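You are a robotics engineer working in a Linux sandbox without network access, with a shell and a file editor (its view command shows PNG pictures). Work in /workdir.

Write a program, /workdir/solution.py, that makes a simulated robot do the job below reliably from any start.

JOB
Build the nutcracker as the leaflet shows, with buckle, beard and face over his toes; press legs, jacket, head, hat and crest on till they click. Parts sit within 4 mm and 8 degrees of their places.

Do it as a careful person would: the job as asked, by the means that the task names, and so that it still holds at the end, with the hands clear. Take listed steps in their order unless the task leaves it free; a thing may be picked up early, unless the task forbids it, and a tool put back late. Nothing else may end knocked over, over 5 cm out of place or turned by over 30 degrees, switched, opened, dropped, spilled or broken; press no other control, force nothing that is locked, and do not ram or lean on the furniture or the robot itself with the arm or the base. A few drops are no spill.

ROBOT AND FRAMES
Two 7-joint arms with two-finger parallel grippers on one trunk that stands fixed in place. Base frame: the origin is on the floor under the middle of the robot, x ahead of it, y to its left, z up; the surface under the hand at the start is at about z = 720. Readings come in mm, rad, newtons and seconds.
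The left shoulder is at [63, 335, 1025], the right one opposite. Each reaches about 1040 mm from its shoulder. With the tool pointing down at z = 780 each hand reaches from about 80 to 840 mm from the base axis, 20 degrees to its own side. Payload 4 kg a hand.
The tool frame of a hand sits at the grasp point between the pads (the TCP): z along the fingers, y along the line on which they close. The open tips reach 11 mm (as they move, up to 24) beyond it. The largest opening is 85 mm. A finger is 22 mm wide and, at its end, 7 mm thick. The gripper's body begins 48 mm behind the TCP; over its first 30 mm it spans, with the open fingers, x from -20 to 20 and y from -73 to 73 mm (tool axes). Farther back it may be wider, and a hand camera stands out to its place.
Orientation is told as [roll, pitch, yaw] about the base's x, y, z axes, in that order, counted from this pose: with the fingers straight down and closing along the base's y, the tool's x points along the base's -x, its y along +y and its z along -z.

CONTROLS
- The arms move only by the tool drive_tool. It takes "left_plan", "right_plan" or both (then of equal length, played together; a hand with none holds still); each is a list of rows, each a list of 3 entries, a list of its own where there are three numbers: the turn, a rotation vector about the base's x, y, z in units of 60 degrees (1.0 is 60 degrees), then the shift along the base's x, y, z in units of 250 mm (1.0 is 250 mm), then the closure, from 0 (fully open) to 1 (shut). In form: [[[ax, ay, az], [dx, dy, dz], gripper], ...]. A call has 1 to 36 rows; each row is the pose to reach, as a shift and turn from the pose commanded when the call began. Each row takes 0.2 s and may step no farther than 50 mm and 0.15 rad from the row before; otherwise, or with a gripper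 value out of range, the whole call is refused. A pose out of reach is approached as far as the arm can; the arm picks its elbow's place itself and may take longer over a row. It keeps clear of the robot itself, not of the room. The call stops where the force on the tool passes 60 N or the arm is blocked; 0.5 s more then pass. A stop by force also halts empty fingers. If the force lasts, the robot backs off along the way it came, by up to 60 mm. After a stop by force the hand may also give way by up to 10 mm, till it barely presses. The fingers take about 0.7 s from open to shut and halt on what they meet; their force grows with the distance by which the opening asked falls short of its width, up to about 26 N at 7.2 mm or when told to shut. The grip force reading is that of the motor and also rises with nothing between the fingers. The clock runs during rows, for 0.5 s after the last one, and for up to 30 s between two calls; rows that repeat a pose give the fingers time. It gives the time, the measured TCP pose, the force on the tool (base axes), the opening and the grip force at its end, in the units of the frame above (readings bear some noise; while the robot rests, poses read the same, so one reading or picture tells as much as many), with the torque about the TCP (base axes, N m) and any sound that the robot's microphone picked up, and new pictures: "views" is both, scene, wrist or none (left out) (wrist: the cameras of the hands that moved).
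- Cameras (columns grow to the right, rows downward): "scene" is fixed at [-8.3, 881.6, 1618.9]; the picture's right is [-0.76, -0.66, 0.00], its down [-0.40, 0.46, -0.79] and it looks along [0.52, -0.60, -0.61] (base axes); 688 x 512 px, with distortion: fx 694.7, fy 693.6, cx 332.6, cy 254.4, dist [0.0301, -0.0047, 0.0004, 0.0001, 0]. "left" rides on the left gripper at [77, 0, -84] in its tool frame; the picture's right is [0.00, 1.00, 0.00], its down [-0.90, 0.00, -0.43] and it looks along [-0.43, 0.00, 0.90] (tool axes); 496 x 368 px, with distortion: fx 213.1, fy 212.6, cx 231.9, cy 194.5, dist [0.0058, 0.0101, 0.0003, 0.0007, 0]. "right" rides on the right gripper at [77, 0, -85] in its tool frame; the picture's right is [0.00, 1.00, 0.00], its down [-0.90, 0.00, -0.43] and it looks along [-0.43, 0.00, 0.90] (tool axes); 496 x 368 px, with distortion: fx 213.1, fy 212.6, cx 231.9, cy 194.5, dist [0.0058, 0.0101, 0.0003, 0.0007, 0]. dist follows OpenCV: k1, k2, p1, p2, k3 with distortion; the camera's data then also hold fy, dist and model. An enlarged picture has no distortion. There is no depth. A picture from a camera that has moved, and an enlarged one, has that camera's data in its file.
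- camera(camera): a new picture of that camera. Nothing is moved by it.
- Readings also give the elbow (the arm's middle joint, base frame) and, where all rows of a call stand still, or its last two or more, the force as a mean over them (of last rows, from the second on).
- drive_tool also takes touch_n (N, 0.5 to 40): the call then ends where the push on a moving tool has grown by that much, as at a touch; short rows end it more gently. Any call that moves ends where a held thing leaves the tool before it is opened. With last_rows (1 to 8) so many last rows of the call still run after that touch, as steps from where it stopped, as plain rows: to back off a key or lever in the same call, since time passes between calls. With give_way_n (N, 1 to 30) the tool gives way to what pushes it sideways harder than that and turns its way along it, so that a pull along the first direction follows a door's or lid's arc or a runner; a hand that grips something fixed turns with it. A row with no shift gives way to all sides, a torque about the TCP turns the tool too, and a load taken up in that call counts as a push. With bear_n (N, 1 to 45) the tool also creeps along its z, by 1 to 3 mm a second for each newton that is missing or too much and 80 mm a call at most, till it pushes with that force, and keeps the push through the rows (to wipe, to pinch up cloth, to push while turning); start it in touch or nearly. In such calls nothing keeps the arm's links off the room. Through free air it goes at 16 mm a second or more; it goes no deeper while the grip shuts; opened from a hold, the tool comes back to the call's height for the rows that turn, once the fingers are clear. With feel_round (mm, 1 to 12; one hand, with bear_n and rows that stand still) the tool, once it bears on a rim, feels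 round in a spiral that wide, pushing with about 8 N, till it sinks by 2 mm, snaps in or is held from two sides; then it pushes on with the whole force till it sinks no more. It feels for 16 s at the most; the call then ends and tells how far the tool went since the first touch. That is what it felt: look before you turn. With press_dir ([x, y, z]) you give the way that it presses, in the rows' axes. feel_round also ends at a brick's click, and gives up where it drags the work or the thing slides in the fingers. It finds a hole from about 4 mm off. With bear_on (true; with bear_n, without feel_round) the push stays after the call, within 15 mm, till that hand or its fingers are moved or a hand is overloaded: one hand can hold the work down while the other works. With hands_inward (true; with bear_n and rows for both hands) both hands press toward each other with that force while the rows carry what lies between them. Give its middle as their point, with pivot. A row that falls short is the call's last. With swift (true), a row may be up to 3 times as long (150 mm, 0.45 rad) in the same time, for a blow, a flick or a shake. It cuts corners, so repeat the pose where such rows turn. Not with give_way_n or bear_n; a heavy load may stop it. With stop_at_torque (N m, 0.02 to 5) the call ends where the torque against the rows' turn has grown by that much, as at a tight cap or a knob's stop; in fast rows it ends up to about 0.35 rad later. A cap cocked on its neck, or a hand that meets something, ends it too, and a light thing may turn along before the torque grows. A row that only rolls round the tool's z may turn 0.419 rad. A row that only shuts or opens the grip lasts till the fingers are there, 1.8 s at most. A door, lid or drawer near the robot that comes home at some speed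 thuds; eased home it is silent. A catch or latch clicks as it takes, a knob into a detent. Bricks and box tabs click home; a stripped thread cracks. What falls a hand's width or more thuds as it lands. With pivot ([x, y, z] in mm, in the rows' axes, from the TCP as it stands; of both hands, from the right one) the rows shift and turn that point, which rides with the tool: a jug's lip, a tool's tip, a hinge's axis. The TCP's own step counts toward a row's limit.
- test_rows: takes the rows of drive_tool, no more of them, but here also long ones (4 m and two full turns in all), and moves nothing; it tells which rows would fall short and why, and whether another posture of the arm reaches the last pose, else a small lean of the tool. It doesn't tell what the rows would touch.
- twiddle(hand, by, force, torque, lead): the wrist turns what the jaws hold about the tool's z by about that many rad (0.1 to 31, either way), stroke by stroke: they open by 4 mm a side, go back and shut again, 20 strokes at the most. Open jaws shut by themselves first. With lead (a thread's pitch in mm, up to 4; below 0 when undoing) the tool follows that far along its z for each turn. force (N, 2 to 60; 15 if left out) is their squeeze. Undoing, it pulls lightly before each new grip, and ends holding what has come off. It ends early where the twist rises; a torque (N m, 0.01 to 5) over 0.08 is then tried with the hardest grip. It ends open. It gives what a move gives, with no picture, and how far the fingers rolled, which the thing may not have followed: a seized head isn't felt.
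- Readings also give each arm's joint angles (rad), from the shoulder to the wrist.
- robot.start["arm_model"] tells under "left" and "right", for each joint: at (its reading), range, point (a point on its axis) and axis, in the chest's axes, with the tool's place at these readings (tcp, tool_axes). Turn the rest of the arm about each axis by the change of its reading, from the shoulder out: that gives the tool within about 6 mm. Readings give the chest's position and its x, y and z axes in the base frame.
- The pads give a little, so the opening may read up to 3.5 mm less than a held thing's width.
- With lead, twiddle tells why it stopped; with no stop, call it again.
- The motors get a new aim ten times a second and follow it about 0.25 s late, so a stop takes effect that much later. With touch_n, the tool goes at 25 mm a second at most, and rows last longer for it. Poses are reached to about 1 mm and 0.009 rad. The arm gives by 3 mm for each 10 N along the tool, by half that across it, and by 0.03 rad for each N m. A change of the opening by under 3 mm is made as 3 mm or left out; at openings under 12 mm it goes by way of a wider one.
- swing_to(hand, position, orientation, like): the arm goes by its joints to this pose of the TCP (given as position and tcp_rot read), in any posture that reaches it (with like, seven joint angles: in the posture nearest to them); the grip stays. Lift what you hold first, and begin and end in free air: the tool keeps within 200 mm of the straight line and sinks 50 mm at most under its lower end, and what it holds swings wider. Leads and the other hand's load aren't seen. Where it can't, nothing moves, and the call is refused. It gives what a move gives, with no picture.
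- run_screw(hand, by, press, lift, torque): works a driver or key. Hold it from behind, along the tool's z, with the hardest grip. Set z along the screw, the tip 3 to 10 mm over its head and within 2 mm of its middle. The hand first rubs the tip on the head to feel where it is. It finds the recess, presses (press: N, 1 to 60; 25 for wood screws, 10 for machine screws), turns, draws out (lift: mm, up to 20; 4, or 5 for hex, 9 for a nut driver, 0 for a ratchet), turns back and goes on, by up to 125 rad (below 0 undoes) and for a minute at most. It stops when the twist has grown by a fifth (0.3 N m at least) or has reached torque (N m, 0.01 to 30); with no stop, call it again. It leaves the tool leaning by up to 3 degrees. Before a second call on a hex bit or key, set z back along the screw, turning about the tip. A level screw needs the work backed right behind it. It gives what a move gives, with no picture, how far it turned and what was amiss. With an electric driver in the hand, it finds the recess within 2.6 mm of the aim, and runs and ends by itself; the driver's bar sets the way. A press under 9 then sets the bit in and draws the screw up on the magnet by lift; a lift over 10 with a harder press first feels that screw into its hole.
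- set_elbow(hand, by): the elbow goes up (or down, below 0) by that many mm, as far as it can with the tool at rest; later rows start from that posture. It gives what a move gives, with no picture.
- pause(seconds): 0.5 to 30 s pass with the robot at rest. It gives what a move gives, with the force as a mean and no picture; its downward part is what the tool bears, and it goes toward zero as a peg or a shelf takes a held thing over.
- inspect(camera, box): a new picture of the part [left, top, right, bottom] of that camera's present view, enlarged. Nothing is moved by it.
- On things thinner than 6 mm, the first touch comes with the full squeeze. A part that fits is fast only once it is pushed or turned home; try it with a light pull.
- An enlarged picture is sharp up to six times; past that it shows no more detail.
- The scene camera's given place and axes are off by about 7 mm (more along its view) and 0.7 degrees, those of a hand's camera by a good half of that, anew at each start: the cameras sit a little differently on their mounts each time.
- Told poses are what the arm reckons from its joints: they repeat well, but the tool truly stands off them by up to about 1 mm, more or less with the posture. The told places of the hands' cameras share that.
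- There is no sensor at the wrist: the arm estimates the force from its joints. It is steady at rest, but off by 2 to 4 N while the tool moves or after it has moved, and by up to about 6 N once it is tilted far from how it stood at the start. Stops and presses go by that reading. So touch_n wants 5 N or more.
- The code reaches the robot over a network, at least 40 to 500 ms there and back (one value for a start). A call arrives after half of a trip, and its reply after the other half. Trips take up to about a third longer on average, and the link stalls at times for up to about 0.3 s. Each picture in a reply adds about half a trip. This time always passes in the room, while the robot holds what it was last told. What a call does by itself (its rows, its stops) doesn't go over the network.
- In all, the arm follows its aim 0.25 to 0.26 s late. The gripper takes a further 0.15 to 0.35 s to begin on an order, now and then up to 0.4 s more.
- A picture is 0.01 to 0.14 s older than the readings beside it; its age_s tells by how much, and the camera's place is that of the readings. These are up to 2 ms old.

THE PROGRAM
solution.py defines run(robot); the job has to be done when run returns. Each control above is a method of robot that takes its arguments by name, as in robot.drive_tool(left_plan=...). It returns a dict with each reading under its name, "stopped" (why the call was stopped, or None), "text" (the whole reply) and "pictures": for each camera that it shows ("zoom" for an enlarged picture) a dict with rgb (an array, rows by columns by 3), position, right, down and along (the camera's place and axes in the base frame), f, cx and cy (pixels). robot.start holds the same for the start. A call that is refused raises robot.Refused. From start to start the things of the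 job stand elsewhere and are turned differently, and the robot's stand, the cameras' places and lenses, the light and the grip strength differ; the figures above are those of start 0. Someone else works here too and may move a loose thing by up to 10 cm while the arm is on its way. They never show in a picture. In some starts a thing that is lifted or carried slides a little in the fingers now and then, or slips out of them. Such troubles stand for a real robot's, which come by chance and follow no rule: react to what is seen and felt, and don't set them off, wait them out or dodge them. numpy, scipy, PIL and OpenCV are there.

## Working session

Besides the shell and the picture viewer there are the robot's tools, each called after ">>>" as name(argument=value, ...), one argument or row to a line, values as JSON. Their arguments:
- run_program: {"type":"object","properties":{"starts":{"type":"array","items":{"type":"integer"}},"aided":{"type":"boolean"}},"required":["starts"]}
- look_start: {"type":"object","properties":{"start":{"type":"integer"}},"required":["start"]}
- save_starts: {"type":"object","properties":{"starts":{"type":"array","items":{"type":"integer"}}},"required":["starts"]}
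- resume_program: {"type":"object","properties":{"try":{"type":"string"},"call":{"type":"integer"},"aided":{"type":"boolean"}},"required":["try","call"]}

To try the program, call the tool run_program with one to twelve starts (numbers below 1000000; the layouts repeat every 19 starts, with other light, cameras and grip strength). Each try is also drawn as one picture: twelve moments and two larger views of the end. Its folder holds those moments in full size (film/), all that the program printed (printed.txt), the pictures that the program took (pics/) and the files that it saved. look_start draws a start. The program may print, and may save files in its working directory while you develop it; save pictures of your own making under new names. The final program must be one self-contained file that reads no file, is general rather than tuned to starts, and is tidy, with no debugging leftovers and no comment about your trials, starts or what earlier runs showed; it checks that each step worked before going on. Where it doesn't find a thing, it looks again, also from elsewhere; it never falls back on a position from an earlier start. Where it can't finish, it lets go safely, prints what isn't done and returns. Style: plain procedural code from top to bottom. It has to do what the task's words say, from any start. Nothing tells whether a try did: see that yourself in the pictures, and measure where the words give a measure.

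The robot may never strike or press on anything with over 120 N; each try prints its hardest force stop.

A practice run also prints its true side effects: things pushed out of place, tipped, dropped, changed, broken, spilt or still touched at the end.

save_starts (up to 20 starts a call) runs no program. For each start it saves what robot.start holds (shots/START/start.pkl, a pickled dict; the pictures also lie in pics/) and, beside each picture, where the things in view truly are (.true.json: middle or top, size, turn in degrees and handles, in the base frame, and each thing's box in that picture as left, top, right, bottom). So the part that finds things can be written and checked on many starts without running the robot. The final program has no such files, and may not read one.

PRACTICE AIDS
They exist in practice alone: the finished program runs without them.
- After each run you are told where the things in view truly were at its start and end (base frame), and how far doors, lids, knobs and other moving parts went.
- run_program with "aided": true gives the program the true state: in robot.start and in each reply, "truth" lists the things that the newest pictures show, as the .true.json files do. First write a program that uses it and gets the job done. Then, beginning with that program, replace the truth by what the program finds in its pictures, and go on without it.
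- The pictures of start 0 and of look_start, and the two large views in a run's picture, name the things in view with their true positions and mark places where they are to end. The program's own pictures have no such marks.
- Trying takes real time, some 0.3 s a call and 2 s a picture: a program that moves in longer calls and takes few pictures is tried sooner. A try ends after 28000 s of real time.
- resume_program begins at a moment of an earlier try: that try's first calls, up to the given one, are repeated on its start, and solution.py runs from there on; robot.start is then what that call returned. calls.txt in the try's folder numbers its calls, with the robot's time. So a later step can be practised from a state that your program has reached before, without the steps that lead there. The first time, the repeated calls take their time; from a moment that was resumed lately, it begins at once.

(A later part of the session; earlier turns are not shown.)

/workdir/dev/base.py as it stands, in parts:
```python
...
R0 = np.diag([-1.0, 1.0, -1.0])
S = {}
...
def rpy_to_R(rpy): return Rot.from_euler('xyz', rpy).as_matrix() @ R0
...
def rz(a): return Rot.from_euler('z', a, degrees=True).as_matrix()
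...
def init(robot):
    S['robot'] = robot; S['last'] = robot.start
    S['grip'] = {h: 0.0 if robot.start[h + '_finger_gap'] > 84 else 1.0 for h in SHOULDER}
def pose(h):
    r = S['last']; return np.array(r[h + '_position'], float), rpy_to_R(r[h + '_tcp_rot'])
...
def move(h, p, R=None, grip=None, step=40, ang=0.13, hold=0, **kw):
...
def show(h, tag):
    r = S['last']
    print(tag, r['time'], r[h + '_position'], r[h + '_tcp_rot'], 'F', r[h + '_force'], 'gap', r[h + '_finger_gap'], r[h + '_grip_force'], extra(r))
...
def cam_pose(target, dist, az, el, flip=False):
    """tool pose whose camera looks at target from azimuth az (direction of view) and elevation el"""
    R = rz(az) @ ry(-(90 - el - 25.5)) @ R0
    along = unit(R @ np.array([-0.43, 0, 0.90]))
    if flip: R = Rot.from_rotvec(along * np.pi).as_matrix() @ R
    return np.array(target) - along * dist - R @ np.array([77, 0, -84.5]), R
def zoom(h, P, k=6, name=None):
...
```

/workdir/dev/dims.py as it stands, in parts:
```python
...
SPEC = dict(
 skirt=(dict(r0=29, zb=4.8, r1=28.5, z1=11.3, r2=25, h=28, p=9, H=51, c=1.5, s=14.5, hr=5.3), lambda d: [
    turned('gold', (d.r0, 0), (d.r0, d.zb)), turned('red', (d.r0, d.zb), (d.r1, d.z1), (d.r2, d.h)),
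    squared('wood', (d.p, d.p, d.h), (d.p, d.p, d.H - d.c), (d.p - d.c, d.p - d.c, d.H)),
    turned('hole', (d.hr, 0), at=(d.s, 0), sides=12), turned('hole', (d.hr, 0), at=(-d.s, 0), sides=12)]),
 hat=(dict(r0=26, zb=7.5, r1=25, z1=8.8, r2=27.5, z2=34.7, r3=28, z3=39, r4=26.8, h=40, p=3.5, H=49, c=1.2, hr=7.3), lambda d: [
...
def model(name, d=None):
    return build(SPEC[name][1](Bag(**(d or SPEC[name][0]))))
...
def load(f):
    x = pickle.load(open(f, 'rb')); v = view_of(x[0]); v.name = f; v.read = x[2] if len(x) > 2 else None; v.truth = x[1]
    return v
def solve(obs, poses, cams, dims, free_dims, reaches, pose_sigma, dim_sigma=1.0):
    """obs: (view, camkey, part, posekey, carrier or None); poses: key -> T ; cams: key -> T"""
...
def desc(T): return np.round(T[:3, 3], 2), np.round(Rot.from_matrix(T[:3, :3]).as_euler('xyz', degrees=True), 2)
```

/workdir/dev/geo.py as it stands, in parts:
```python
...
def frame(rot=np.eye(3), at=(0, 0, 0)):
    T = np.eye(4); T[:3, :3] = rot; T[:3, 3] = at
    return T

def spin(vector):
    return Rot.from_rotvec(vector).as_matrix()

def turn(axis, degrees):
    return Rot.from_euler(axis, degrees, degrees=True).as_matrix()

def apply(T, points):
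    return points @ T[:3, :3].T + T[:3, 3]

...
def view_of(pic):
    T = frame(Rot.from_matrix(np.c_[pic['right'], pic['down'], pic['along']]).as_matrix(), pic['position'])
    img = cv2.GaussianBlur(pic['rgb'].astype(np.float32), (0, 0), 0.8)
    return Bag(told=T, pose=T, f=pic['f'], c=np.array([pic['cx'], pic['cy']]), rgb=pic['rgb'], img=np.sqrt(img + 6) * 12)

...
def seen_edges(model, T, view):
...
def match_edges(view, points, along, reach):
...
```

View /tmp/b.png

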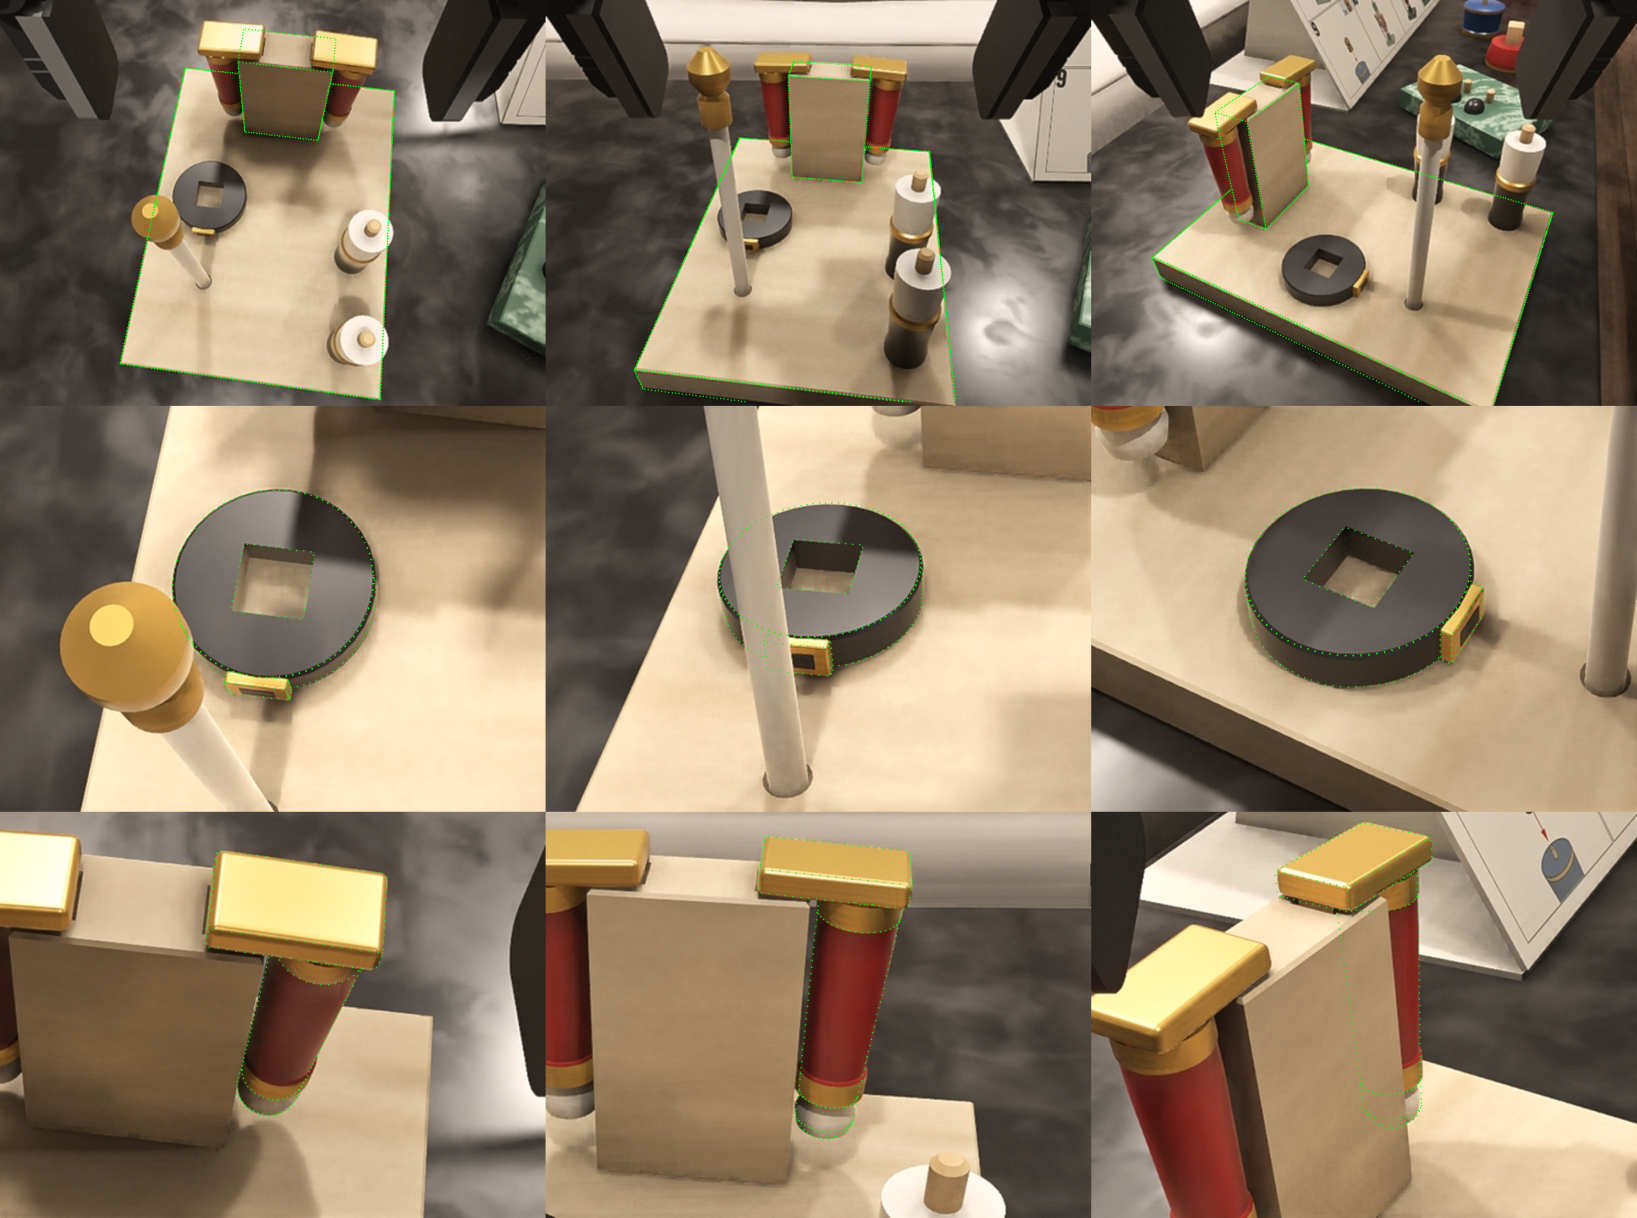

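View /tmp/c.png

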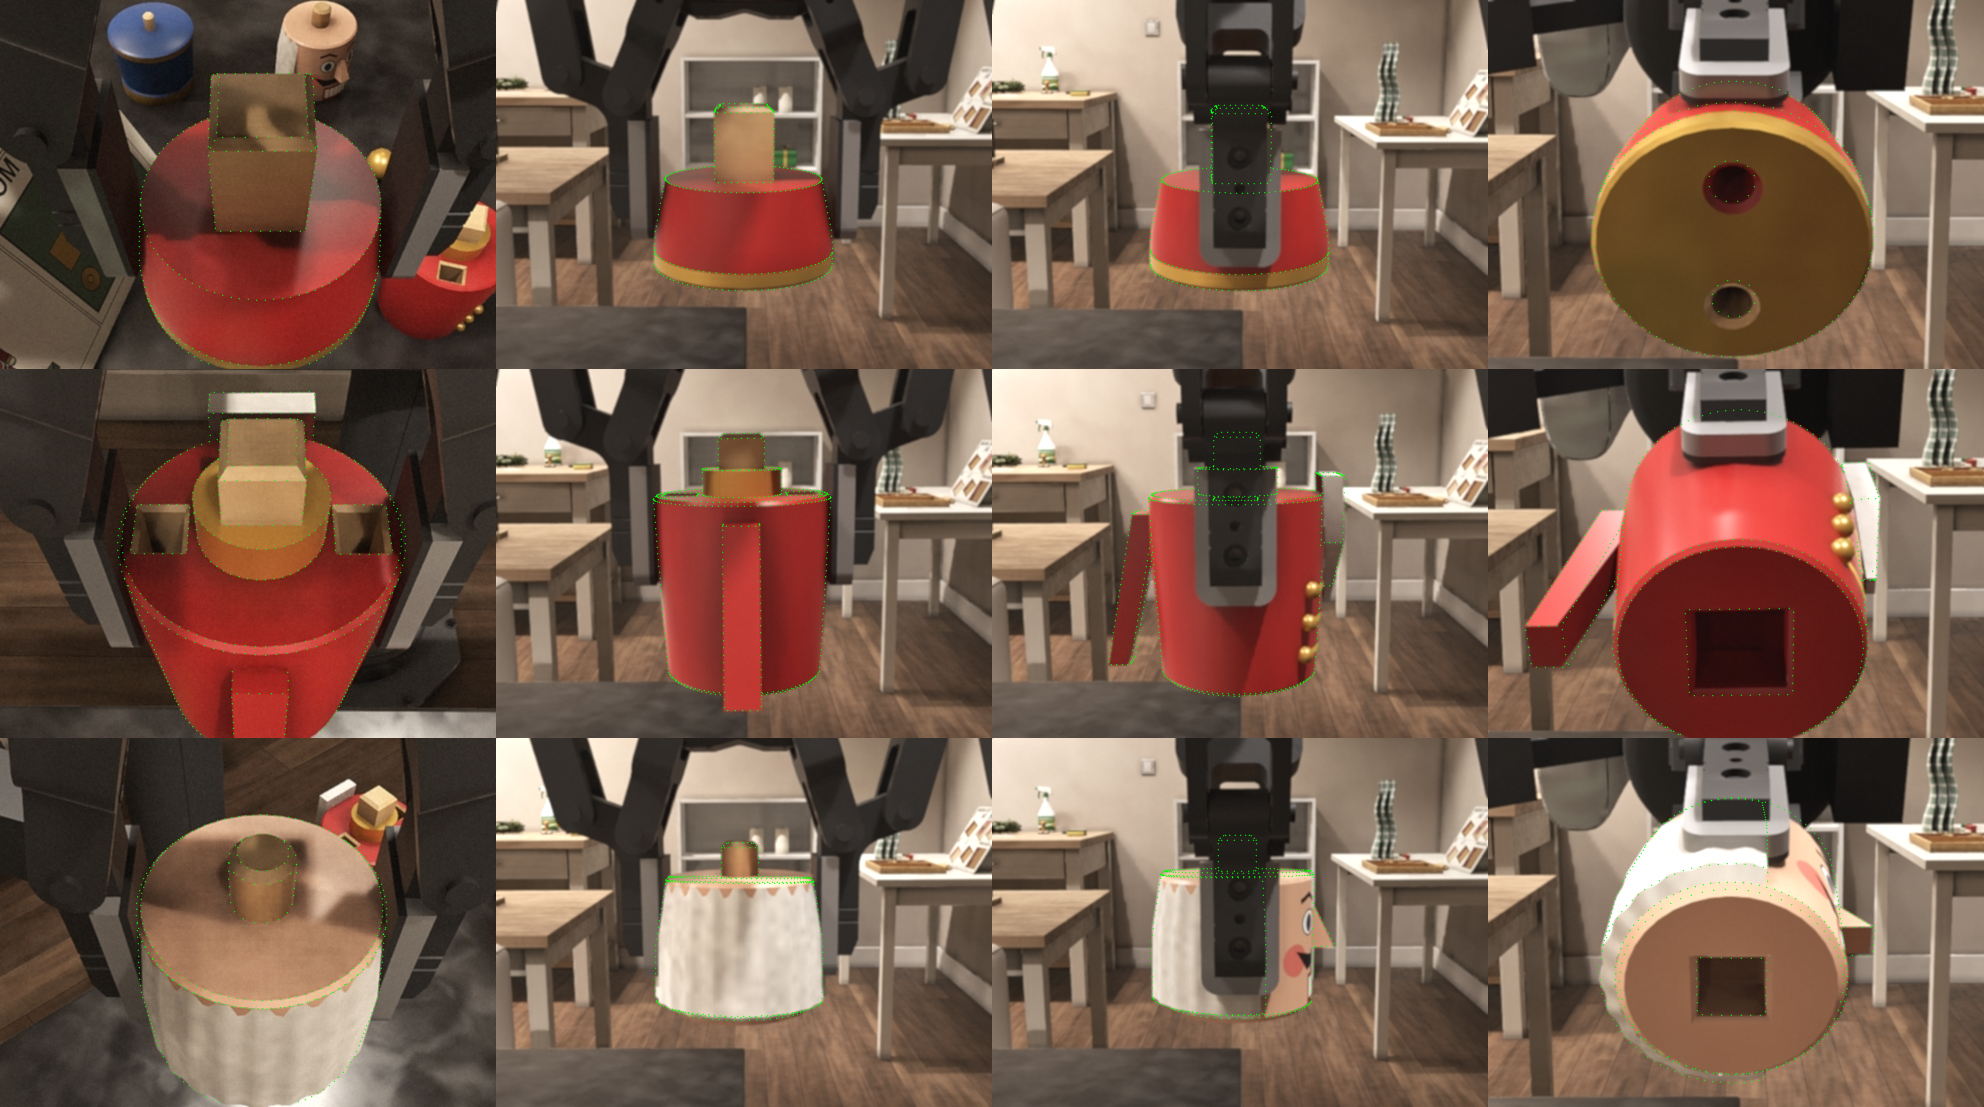

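```bash
cd /workdir/dev; cat > t.py <<'EOF'
from dims import *
from base import rpy_to_R
np.set_printoptions(suppress=True)
E = '/workdir/runs/005_start3/'
for part, h in [('skirt', 'right'), ('jacket', 'right'), ('head', 'right'), ('hat', 'right'), ('leg', 'left'), ('belt', 'left')]:
    v = load(E + f'{part}_own.pkl'); r = v.read
    C = frame(rpy_to_R(r[h + '_tcp_rot']), r[h + '_position'])
    print(part, *desc(np.linalg.inv(C) @ v.told), v.f, v.c, v.rgb.shape)
for s in range(0,19,2):
    st = pickle.load(open(f'../shots/{s}/start.pkl', 'rb'))
    for h in ('left', 'right'):
        C = frame(rpy_to_R(st[h + '_tcp_rot']), st[h + '_position']); p = st['pictures'][h]
        print(s, h, *desc(np.linalg.inv(C) @ view_of(p).told), p['f'], p['fy'], p['cx'], p['cy'], p['rgb'].shape, st[h + '_joint angles'][6])
EOF
python3 t.py; python3 - <<'EOF'
from PIL import Image
W=Image.new('RGB',(496*4,368*5))
for s in range(19):
    W.paste(Image.open(f'/workdir/shots/{s}/pics/000_right.png').rotate(180),((s%4)*496,(s//4)*368))
W.save('/tmp/a.png')
EOF
```

```text
skirt [ 77.19   0.74 -84.99] [-25.48   0.02  89.87] 532.2 [249.2  24.9] (369, 496, 3)
jacket [ 77.56  -0.42 -85.37] [-25.41  -0.1   89.94] 532.2 [249.2  24.9] (369, 496, 3)
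head [ 76.84  -0.39 -85.45] [-25.5   -0.09  90.15] 532.2 [249.2  24.9] (369, 496, 3)
hat [ 76.7    0.63 -85.27] [-25.43   0.04  89.89] 532.2 [249.2  24.9] (369, 496, 3)
leg [ 76.96   0.93 -84.1 ] [-25.48  -0.01  89.97] 532.2 [249.2  24.9] (369, 496, 3)
belt [ 76.79   0.49 -83.97] [-25.48   0.06  89.99] 532.2 [249.2  24.9] (369, 496, 3)
0 left [ 76.33   0.05 -84.05] [-25.44  -0.09  89.94] 213.1 212.6 231.9 194.5 (368, 496, 3) -2.475
0 right [ 76.33  -0.23 -85.25] [-25.42  -0.13  89.98] 213.1 212.6 231.9 194.5 (368, 496, 3) 2.484
2 left [ 76.27  -0.1  -83.85] [-25.57  -0.03  89.96] 213.1 212.6 231.9 194.5 (368, 496, 3) 2.532
2 right [ 76.6  -0.3 -85.2] [-25.54   0.01  90.  ] 213.1 212.6 231.9 194.5 (368, 496, 3) 2.489
4 left [ 76.2   -0.15 -83.7 ] [-25.56  -0.06  90.1 ] 213.1 212.6 231.9 194.5 (368, 496, 3) 2.608
4 right [ 76.5   -0.65 -85.4 ] [-25.53   0.01  90.07] 213.1 212.6 231.9 194.5 (368, 496, 3) 2.426
6 left [ 76.52   0.55 -83.98] [-25.53  -0.1   89.95] 213.1 212.6 231.9 194.5 (368, 496, 3) -2.403
6 right [ 76.2   0.1 -85. ] [-25.58  -0.05  90.01] 213.1 212.6 231.9 194.5 (368, 496, 3) 2.429
8 left [ 76.4  -0.1 -84.2] [-25.47   0.01  90.01] 213.1 212.6 231.9 194.5 (368, 496, 3) 2.756
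8 right [ 76.3   -0.35 -84.9 ] [-25.43   0.08  89.98] 213.1 212.6 231.9 194.5 (368, 496, 3) 2.461
10 left [ 76.33  -0.43 -83.95] [-25.46  -0.15  90.  ] 213.1 212.6 231.9 194.5 (368, 496, 3) -2.693
10 right [ 76.93  -0.75 -85.15] [-25.43  -0.12  89.99] 213.1 212.6 231.9 194.5 (368, 496, 3) 2.37
12 left [ 76.53  -0.5  -84.15] [-25.42   0.11  89.89] 213.1 212.6 231.9 194.5 (368, 496, 3) 2.822
12 right [ 76.8  -0.4 -84.9] [-25.43   0.06  89.92] 213.1 212.6 231.9 194.5 (368, 496, 3) 2.447
14 left [ 76.4  -0.2 -83.9] [-25.46   0.01  89.98] 213.1 212.6 231.9 194.5 (368, 496, 3) 2.559
14 right [ 76.7  -0.5 -85.1] [-25.44   0.07  89.96] 213.1 212.6 231.9 194.5 (368, 496, 3) 2.417
16 left [ 76.8  -0.4 -83.8] [-25.46   0.05  89.95] 213.1 212.6 231.9 194.5 (368, 496, 3) -2.499
16 right [ 77.5  -0.2 -85.2] [-25.44  -0.    90.01] 213.1 212.6 231.9 194.5 (368, 496, 3) 2.337
18 left [ 76.67  -0.05 -84.25] [-25.6    0.07  89.97] 213.1 212.6 231.9 194.5 (368, 496, 3) 2.964
18 right [ 76.3  -0.1 -85. ] [-25.61   0.07  89.99] 213.1 212.6 231.9 194.5 (368, 496, 3) 2.482
```

View /tmp/a.png

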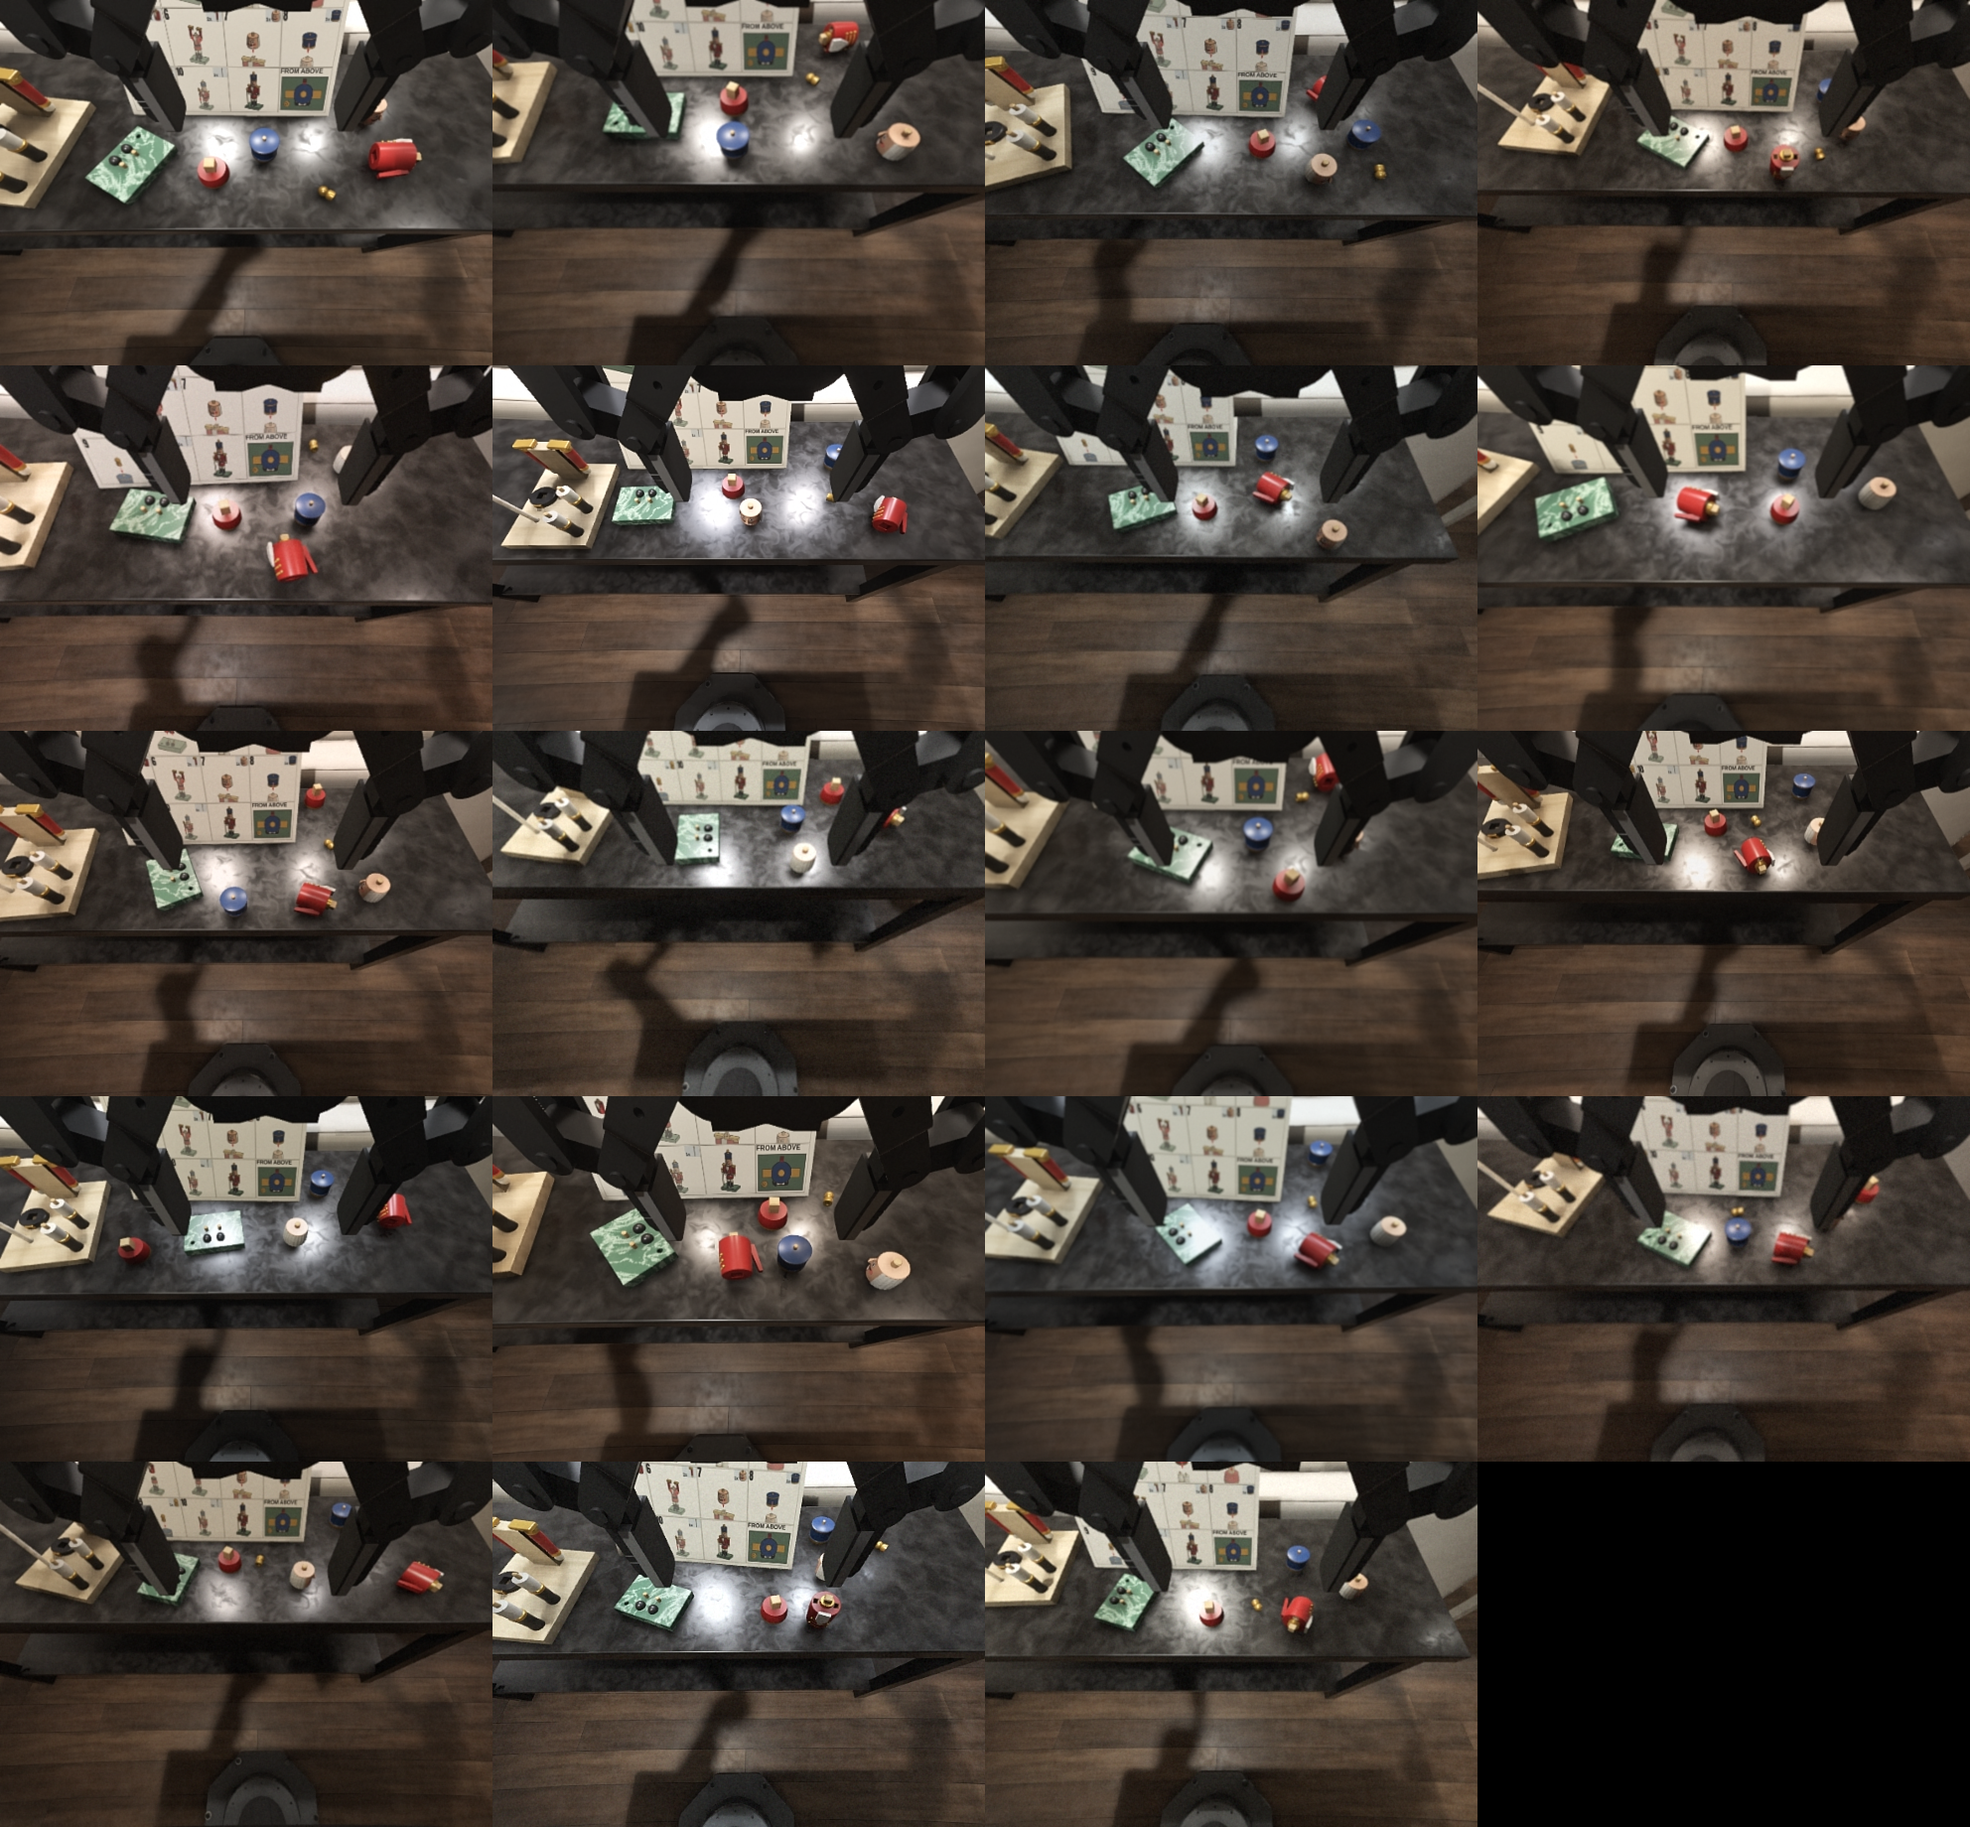

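```bash
cd /workdir; cat dev/base.py > solution.py; cat >> solution.py <<'EOF'
def run(robot):
    init(robot)
    P = np.array([642, 133, 744.])
    move('right', [450, -400, 1000], rz(-20) @ R0)
    p, R = cam_pose(P, 200, -20, 65)
    move('left', p, R)
    for k in range(16):
        d = np.array([0.25, 0.15, -0.2]) if k < 10 else np.array([-0.4, -0.4, 0.4])
        r = robot.drive_tool(left_plan=[[[0, 0, 0], list(d / 250), 0]]); S['last'] = r
        z = zoom('left', P, 2.5, f'step{k:02d}')
        print(k, r['time'], r['left_position'], r['left_tcp_rot'], z['position'], z['along'], r['left_joint angles'])
    k = 0
    for az, el, dist in [(-20, 85, 180), (-20, 45, 260), (-60, 55, 190), (-110, 70, 230), (-160, 65, 190), (-210, 60, 240), (-270, 60, 190), (-320, 55, 200)]:
        r = move('left', *cam_pose(P, dist, az, el), swift=True, step=100, ang=0.35, hold=1); show('left', k)
        z = zoom('left', P, 2.5 * dist / 200, f'cal{k}'); k += 1
        r = robot.pause(seconds=0.5); S['last'] = r; show('left', 'pause')
EOF
```

```text
(no output)
```

>>> run_program(
  starts=[0],
)

```text
start 0: the program ran to its end; ended at 49 s after 58 calls; force stops 0; side effects: none; picture: runs/006_start0/film.png
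truly, at the start (base frame, mm): nutcracker plinth middle [642.0, 133.0, 738.0], turned 151.0 degrees; coat skirt middle [625.0, -17.0, 746.0], turned 1.0 degrees; buckled belt middle [693.0, 403.0, 746.0], turned -97.0 degrees; sleeved arm middle [754.0, 318.0, 795.0], turned -97.0 degrees; sleeved arm middle [762.0, 381.0, 795.0], turned 83.0 degrees; parade staff middle [634.0, 405.0, 810.0], turned -97.0 degrees; booted leg middle [592.0, 309.0, 780.0], turned -97.0 degrees; booted leg middle [652.0, 302.0, 780.0], turned -97.0 degrees; braided jacket middle [641.0, -351.0, 747.0], turned 136.0 degrees; painted head middle [761.0, -334.0, 746.0], turned -55.0 degrees; tall hat middle [676.0, -111.0, 744.0], turned 117.0 degrees; hat crest middle [584.0, -220.0, 729.0], turned -123.0 degrees; nutcracker parts board middle [684.0, 359.0, 775.0], turned -97.0 degrees; nutcracker leaflet middle [860.0, -41.0, 853.0], turned -91.0 degrees
truly, at the end (base frame, mm): nutcracker plinth middle [642.0, 133.0, 738.0], turned 151.0 degrees; coat skirt middle [625.0, -17.0, 746.0], turned 1.0 degrees; buckled belt middle [693.0, 403.0, 746.0], turned -97.0 degrees; sleeved arm middle [754.0, 318.0, 795.0], turned -97.0 degrees; sleeved arm middle [762.0, 381.0, 795.0], turned 83.0 degrees; parade staff middle [634.0, 405.0, 810.0], turned -97.0 degrees; booted leg middle [592.0, 309.0, 780.0], turned -97.0 degrees; booted leg middle [652.0, 302.0, 780.0], turned -97.0 degrees; braided jacket middle [641.0, -351.0, 747.0], turned 136.0 degrees; painted head middle [761.0, -334.0, 746.0], turned -55.0 degrees; tall hat middle [676.0, -111.0, 744.0], turned 117.0 degrees; hat crest middle [584.0, -220.0, 729.0], turned -123.0 degrees; nutcracker parts board middle [684.0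, 359.0, 775.0], turned -97.0 degrees; nutcracker leaflet middle [860.0, -41.0, 853.0], turned -91.0 degrees
, 1.155, -0.77, 1.3, -2.66]
10 16.5 [636.2, 136.8, 838.0] [-0.002, 0.011, -0.348] [565.2 162.6 922.6] [ 0.3956 -0.1458 -0.9068] [0.707, 1.026, 0.902, 1.155, -0.77, 1.3, -2.66]
11 17.6 [635.2, 136.0, 839.2] [-0.002, 0.011, -0.348] [564.4 162.1 923.7] [ 0.3956 -0.1458 -0.9068] [0.71, 1.023, 0.902, 1.157, -0.768, 1.302, -2.662]
12 18.7 [635.2, 136.0, 839.0] [-0.002, 0.011, -0.348] [564.4 162.1 923.6] [ 0.3954 -0.1457 -0.9069] [0.71, 1.025, 0.902, 1.157, -0.768, 1.302, -2.662]
13 19.9 [634.6, 135.6, 840.1] [-0.002, 0.011, -0.348] [563.6 161.4 924.7] [ 0.3958 -0.1463 -0.9066] [0.712, 1.021, 0.904, 1.159, -0.768, 1.302, -2.662]
14 21.0 [634.6, 135.6, 839.9] [-0.002, 0.011, -0.348] [563.6 161.5 924.6] [ 0.3956 -0.1462 -0.9067] [0.712, 1.021, 0.902, 1.159, -0.768, 1.302, -2.662]
15 22.1 [633.6, 134.9, 839.9] [-0.002, 0.011, -0.348] [562.9 160.5 924.8] [ 0.3956 -0.1459 -0.9067] [0.714, 1.021, 0.904, 1.162, -0.768, 1.3, -2.662]
0 24.5 [662.3, 125.3, 820.9] [0.003, 0.302, -0.353] F [1.2, 2.3, -0.5] gap 85.3 0.1 ['left hand out of reach, approached as far as the arm can: row 1 (row 1: joint 7 at its end (1 is at the shoulder); short by 6.0 mm and 0.052 rad)']
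pause 25.9 [662.4, 125.5, 821.1] [0.003, 0.302, -0.351] F [1.3, 2.3, -0.6] gap 85.3 0.0 []
1 29.4 [562.8, 161.2, 873.6] [-0.004, -0.337, -0.348] F [1.2, 1.2, -0.1] gap 85.3 0.0 []
pause 30.8 [563.2, 161.1, 873.4] [-0.003, -0.335, -0.347] F [1.1, 1.2, 0.0] gap 85.3 0.1 []
2 32.3 [632.3, 150.0, 829.0] [-0.002, -0.169, -1.051] F [-0.4, 0.5, 0.9] gap 85.3 0.1 []
pause 33.9 [632.2, 150.1, 829.5] [0.0, -0.171, -1.049] F [-0.7, 0.4, 0.8] gap 85.3 0.0 []
3 35.4 [645.7, 142.7, 868.3] [0.0, 0.099, -1.923] F [-0.6, 0.4, -0.3] gap 85.3 0.0 []
pause 36.8 [645.8, 142.5, 868.3] [0.0, 0.1, -1.921] F [-0.4, 0.3, -0.2] gap 85.3 0.0 []
4 38.4 [645.6, 134.1, 830.5] [0.002, 0.01, -2.791] F [-0.5, 1.5, 0.2] gap 85.3 0.1 []
pause 39.8 [645.7, 133.8, 830.6] [0.002, 0.01, -2.792] F [-0.3, 1.7, 0.3] gap 85.3 0.0 []
5 41.5 [674.0, 115.2, 874.2] [-0.001, -0.08, 2.62] F [0.1, 1.2, 1.1] gap 85.3 0.1 []
pause 42.9 [673.8, 115.0, 874.2] [-0.001, -0.08, 2.621] F [0.0, 1.2, 0.9] gap 85.3 0.2 []
6 44.7 [642.2, 121.4, 830.3] [0.003, -0.082, 1.567] F [0.7, 0.7, 0.5] gap 85.3 0.0 []
pause 46.1 [642.2, 121.5, 830.2] [0.004, -0.082, 1.569] F [0.9, 0.7, 0.4] gap 85.3 0.2 []
7 47.6 [623.4, 116.8, 837.2] [-0.005, -0.164, 0.695] F [-0.3, 1.6, -0.2] gap 85.3 0.0 []
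pause 49.0 [623.4, 116.9, 836.8] [-0.005, -0.164, 0.699] F [-0.3, 1.7, -0.2] gap 85.3 0.1 []
```

```bash
cd /workdir; cut -c1-230 runs/006_start0/printed.txt
```

```text
0 5.3 [633.9, 136.2, 839.9] [-0.002, 0.011, -0.348] [563.2 162.  924.7] [ 0.3955 -0.1462 -0.9068] [0.712, 1.021, 0.904, 1.162, -0.768, 1.3, -2.66]
1 6.5 [633.9, 136.3, 839.9] [-0.002, 0.011, -0.348] [563.2 162.  924.7] [ 0.3954 -0.1461 -0.9069] [0.712, 1.021, 0.904, 1.162, -0.768, 1.3, -2.66]
2 7.6 [634.6, 136.8, 839.8] [-0.002, 0.011, -0.348] [563.7 162.7 924.4] [ 0.3955 -0.1462 -0.9067] [0.71, 1.021, 0.904, 1.161, -0.768, 1.302, -2.66]
3 8.7 [634.8, 136.8, 838.9] [-0.002, 0.011, -0.348] [563.9 162.8 923.4] [ 0.3955 -0.1462 -0.9068] [0.71, 1.023, 0.902, 1.161, -0.77, 1.3, -2.658]
4 9.8 [634.7, 136.9, 838.7] [-0.002, 0.011, -0.348] [563.9 162.8 923.4] [ 0.3955 -0.1461 -0.9068] [0.71, 1.023, 0.902, 1.162, -0.77, 1.3, -2.658]
5 10.9 [634.7, 136.9, 838.8] [-0.002, 0.011, -0.348] [563.9 162.8 923.4] [ 0.3955 -0.1461 -0.9068] [0.71, 1.023, 0.902, 1.162, -0.77, 1.3, -2.658]
6 12.1 [636.1, 136.6, 838.7] [-0.002, 0.011, -0.348] [565.2 162.6 923.5] [ 0.3954 -0.1461 -0.9068] [0.707, 1.025, 0.902, 1.154, -0.77, 1.304, -2.66]
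7 13.2 [636.1, 136.6, 838.8] [-0.002, 0.011, -0.348] [565.2 162.6 923.7] [ 0.3957 -0.1462 -0.9066] [0.707, 1.025, 0.902, 1.155, -0.77, 1.302, -2.66]
8 14.3 [636.1, 136.7, 837.9] [-0.002, 0.011, -0.348] [565.1 162.6 922.5] [ 0.3955 -0.1458 -0.9069] [0.707, 1.026, 0.902, 1.155, -0.77, 1.3, -2.66]
9 15.4 [636.2, 136.8, 838.0] [-0.002, 0.011, -0.348] [565.2 162.6 922.6] [ 0.3956 -0.1458 -0.9068] [0.707, 1.026, 0.902, 1.155, -0.77, 1.3, -2.66]
10 16.5 [636.2, 136.8, 838.0] [-0.002, 0.011, -0.348] [565.2 162.6 922.6] [ 0.3956 -0.1458 -0.9068] [0.707, 1.026, 0.902, 1.155, -0.77, 1.3, -2.66]
11 17.6 [635.2, 136.0, 839.2] [-0.002, 0.011, -0.348] [564.4 162.1 923.7] [ 0.3956 -0.1458 -0.9068] [0.71, 1.023, 0.902, 1.157, -0.768, 1.302, -2.662]
12 18.7 [635.2, 136.0, 839.0] [-0.002, 0.011, -0.348] [564.4 162.1 923.6] [ 0.3954 -0.1457 -0.9069] [0.71, 1.025, 0.902, 1.157, -0.768, 1.302, -2.662]
13 19.9 [634.6, 135.6, 840.1] [-0.002, 0.011, -0.348] [563.6 161.4 924.7] [ 0.3958 -0.1463 -0.9066] [0.712, 1.021, 0.904, 1.159, -0.768, 1.302, -2.662]
14 21.0 [634.6, 135.6, 839.9] [-0.002, 0.011, -0.348] [563.6 161.5 924.6] [ 0.3956 -0.1462 -0.9067] [0.712, 1.021, 0.902, 1.159, -0.768, 1.302, -2.662]
15 22.1 [633.6, 134.9, 839.9] [-0.002, 0.011, -0.348] [562.9 160.5 924.8] [ 0.3956 -0.1459 -0.9067] [0.714, 1.021, 0.904, 1.162, -0.768, 1.3, -2.662]
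0 24.5 [662.3, 125.3, 820.9] [0.003, 0.302, -0.353] F [1.2, 2.3, -0.5] gap 85.3 0.1 ['left hand out of reach, approached as far as the arm can: row 1 (row 1: joint 7 at its end (1 is at the shoulder); short by 6.0 mm and 0.052 rad
pause 25.9 [662.4, 125.5, 821.1] [0.003, 0.302, -0.351] F [1.3, 2.3, -0.6] gap 85.3 0.0 []
1 29.4 [562.8, 161.2, 873.6] [-0.004, -0.337, -0.348] F [1.2, 1.2, -0.1] gap 85.3 0.0 []
pause 30.8 [563.2, 161.1, 873.4] [-0.003, -0.335, -0.347] F [1.1, 1.2, 0.0] gap 85.3 0.1 []
2 32.3 [632.3, 150.0, 829.0] [-0.002, -0.169, -1.051] F [-0.4, 0.5, 0.9] gap 85.3 0.1 []
pause 33.9 [632.2, 150.1, 829.5] [0.0, -0.171, -1.049] F [-0.7, 0.4, 0.8] gap 85.3 0.0 []
3 35.4 [645.7, 142.7, 868.3] [0.0, 0.099, -1.923] F [-0.6, 0.4, -0.3] gap 85.3 0.0 []
pause 36.8 [645.8, 142.5, 868.3] [0.0, 0.1, -1.921] F [-0.4, 0.3, -0.2] gap 85.3 0.0 []
4 38.4 [645.6, 134.1, 830.5] [0.002, 0.01, -2.791] F [-0.5, 1.5, 0.2] gap 85.3 0.1 []
pause 39.8 [645.7, 133.8, 830.6] [0.002, 0.01, -2.792] F [-0.3, 1.7, 0.3] gap 85.3 0.0 []
5 41.5 [674.0, 115.2, 874.2] [-0.001, -0.08, 2.62] F [0.1, 1.2, 1.1] gap 85.3 0.1 []
pause 42.9 [673.8, 115.0, 874.2] [-0.001, -0.08, 2.621] F [0.0, 1.2, 0.9] gap 85.3 0.2 []
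6 44.7 [642.2, 121.4, 830.3] [0.003, -0.082, 1.567] F [0.7, 0.7, 0.5] gap 85.3 0.0 []
pause 46.1 [642.2, 121.5, 830.2] [0.004, -0.082, 1.569] F [0.9, 0.7, 0.4] gap 85.3 0.2 []
7 47.6 [623.4, 116.8, 837.2] [-0.005, -0.164, 0.695] F [-0.3, 1.6, -0.2] gap 85.3 0.0 []
pause 49.0 [623.4, 116.9, 836.8] [-0.005, -0.164, 0.699] F [-0.3, 1.7, -0.2] gap 85.3 0.1 []
```

```bash
cd /workdir/dev; cat > t.py <<'EOF'
from dims import *
from base import rpy_to_R
np.set_printoptions(suppress=True, linewidth=200)
D = '/workdir/runs/006_start0/'
dims = {k: dict(v[0]) for k, v in SPEC.items()}
poses = dict(p=frame(turn('z', 150.5), (641.5, 132.8, 720))); cams = dict(l=frame(spin(np.radians([.49,.05,-.21])), (.36,-.38,-6)))
cal = [load(D + f'cal{k}.pkl') for k in range(8)]
print(np.round(solve([(v, 'l', 'plinth', 'p', None) for v in cal], poses, cams, dims, {}, [15, 15, 10, 10, 6, 6, 4, 4, 3, 3, 2, 2], lambda k: [5, 5, 5, .05, .05, .05]), 2))
print(desc(cams['l']), desc(poses['p']))
m = model('plinth')
def single(v, T):
    v.pose = v.told @ cams['l']
    for reach in [6, 4, 3, 2, 2, 2]:
        idx = seen_edges(m, T, v); P = apply(T, m.point[idx])
        off, w, g, X = match_edges(v, P, m.along[idx] @ T[:3, :3].T, reach); w = w / (1 + (off / (reach * .4)) ** 2)
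        gw = g @ v.pose[:3, :3].T; J = np.c_[gw, np.cross(P - T[:3, 3], gw)]
        e = np.linalg.solve(J.T @ (J * w[:, None]), J.T @ (w * off)); T = frame(spin(e[3:]) @ T[:3, :3], T[:3, 3] + e[:3])
    return T
for v in cal + [load(D + f'step{k:02d}.pkl') for k in range(16)]:
    T = single(v, poses['p']); r = v.read; C = frame(rpy_to_R(r['left_tcp_rot']), r['left_position'])
    print(v.name[-10:], *desc(T), desc(np.linalg.inv(C) @ v.told)[0], v.told[:3,3], r['left_position'])
EOF
python3 t.py
```

```text
[0.49 0.24 0.32 0.64 0.44 0.47 0.25 0.43]
(array([ 0.7 , -0.74, -9.27]), array([ 0.52, -0.05, -0.12])) (array([642.34, 132.35, 719.23]), array([  0.04,   0.04, 150.47]))
0/cal0.pkl [642.19 132.31 719.45] [  0.53  -0.17 150.35] [ 76.09   0.09 -84.28] [617.6 141.6 924. ] [662.3, 125.3, 820.9]
0/cal1.pkl [642.58 132.36 719.19] [ -0.12   0.18 150.5 ] [ 76.26  -0.01 -83.83] [469.2 195.5 927.5] [562.8, 161.2, 873.6]
0/cal2.pkl [642.59 132.01 718.77] [  0.08   0.27 150.46] [ 76.48  -0.11 -83.86] [587.9 227.7 898.8] [632.3, 150.0, 829.0]
0/cal3.pkl [642.33 132.45 719.48] [  0.35   0.08 150.5 ] [ 76.68   0.59 -84.23] [669.7 206.3 959.7] [645.7, 142.7, 868.3]
0/cal4.pkl [642.22 132.27 719.27] [  0.21   0.09 150.51] [ 77.23   0.63 -84.33] [717.5 159.9 915.6] [645.6, 134.1, 830.5]
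0/cal5.pkl [642.34 132.45 718.99] [  0.02  -0.05 150.46] [ 77.45   0.02 -83.96] [746.7  73.3 951.7] [674.0, 115.2, 874.2]
0/cal6.pkl [642.35 132.72 718.86] [ -0.27  -0.09 150.51] [ 76.69  -0.56 -83.87] [642.7  38.1 907.6] [642.2, 121.4, 830.3]
0/cal7.pkl [642.41 132.44 718.85] [ -0.17   0.02 150.48] [ 76.61  -0.2  -83.83] [554.7  59.8 907.4] [623.4, 116.8, 837.2]
step00.pkl [642.47 132.36 719.12] [ -0.18   0.08 150.51] [ 76.19  -0.02 -83.97] [563.2 162.  924.7] [633.9, 136.2, 839.9]
step01.pkl [642.49 132.38 719.15] [ -0.19   0.07 150.52] [ 76.15  -0.12 -83.97] [563.2 162.  924.7] [633.9, 136.3, 839.9]
step02.pkl [642.28 132.34 718.93] [ -0.15   0.09 150.5 ] [ 76.41   0.   -83.76] [563.7 162.7 924.4] [634.6, 136.8, 839.8]
step03.pkl [642.51 132.53 718.95] [ -0.17   0.08 150.5 ] [ 76.44   0.1  -83.66] [563.9 162.8 923.4] [634.8, 136.8, 838.9]
step04.pkl [642.5  132.48 718.92] [ -0.18   0.08 150.5 ] [ 76.32   0.04 -83.87] [563.9 162.8 923.4] [634.7, 136.9, 838.7]
step05.pkl [642.49 132.5  718.9 ] [ -0.18   0.07 150.5 ] [ 76.31   0.04 -83.77] [563.9 162.8 923.4] [634.7, 136.9, 838.8]
step06.pkl [642.38 132.32 719.11] [ -0.16   0.08 150.5 ] [ 76.44   0.1  -83.96] [565.2 162.6 923.5] [636.1, 136.6, 838.7]
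step07.pkl [642.37 132.35 719.17] [ -0.15   0.09 150.5 ] [ 76.45   0.1  -84.06] [565.2 162.6 923.7] [636.1, 136.6, 838.8]
step08.pkl [642.34 132.43 719.09] [ -0.15   0.07 150.51] [ 76.5   -0.03 -83.76] [565.1 162.6 922.5] [636.1, 136.7, 837.9]
step09.pkl [642.38 132.43 719.05] [ -0.18   0.05 150.51] [ 76.47  -0.13 -83.76] [565.2 162.6 922.6] [636.2, 136.8, 838.0]
step10.pkl [642.38 132.41 719.07] [ -0.16   0.06 150.51] [ 76.47  -0.13 -83.76] [565.2 162.6 922.6] [636.2, 136.8, 838.0]
step11.pkl [642.33 132.56 719.02] [ -0.17   0.07 150.51] [ 76.38   0.22 -83.67] [564.4 162.1 923.7] [635.2, 136.0, 839.2]
step12.pkl [642.31 132.54 719.05] [ -0.17   0.05 150.51] [ 76.38   0.22 -83.77] [564.4 162.1 923.6] [635.2, 136.0, 839.0]
step13.pkl [642.35 132.38 719.04] [ -0.17   0.11 150.49] [ 76.47  -0.13 -83.76] [563.6 161.4 924.7] [634.6, 135.6, 840.1]
step14.pkl [642.32 132.45 719.07] [ -0.16   0.1  150.49] [ 76.5   -0.03 -83.86] [563.6 161.5 924.6] [634.6, 135.6, 839.9]
step15.pkl [642.42 132.22 719.15] [ -0.19   0.09 150.5 ] [ 76.12  -0.21 -84.07] [562.9 160.5 924.8] [633.6, 134.9, 839.9]
```

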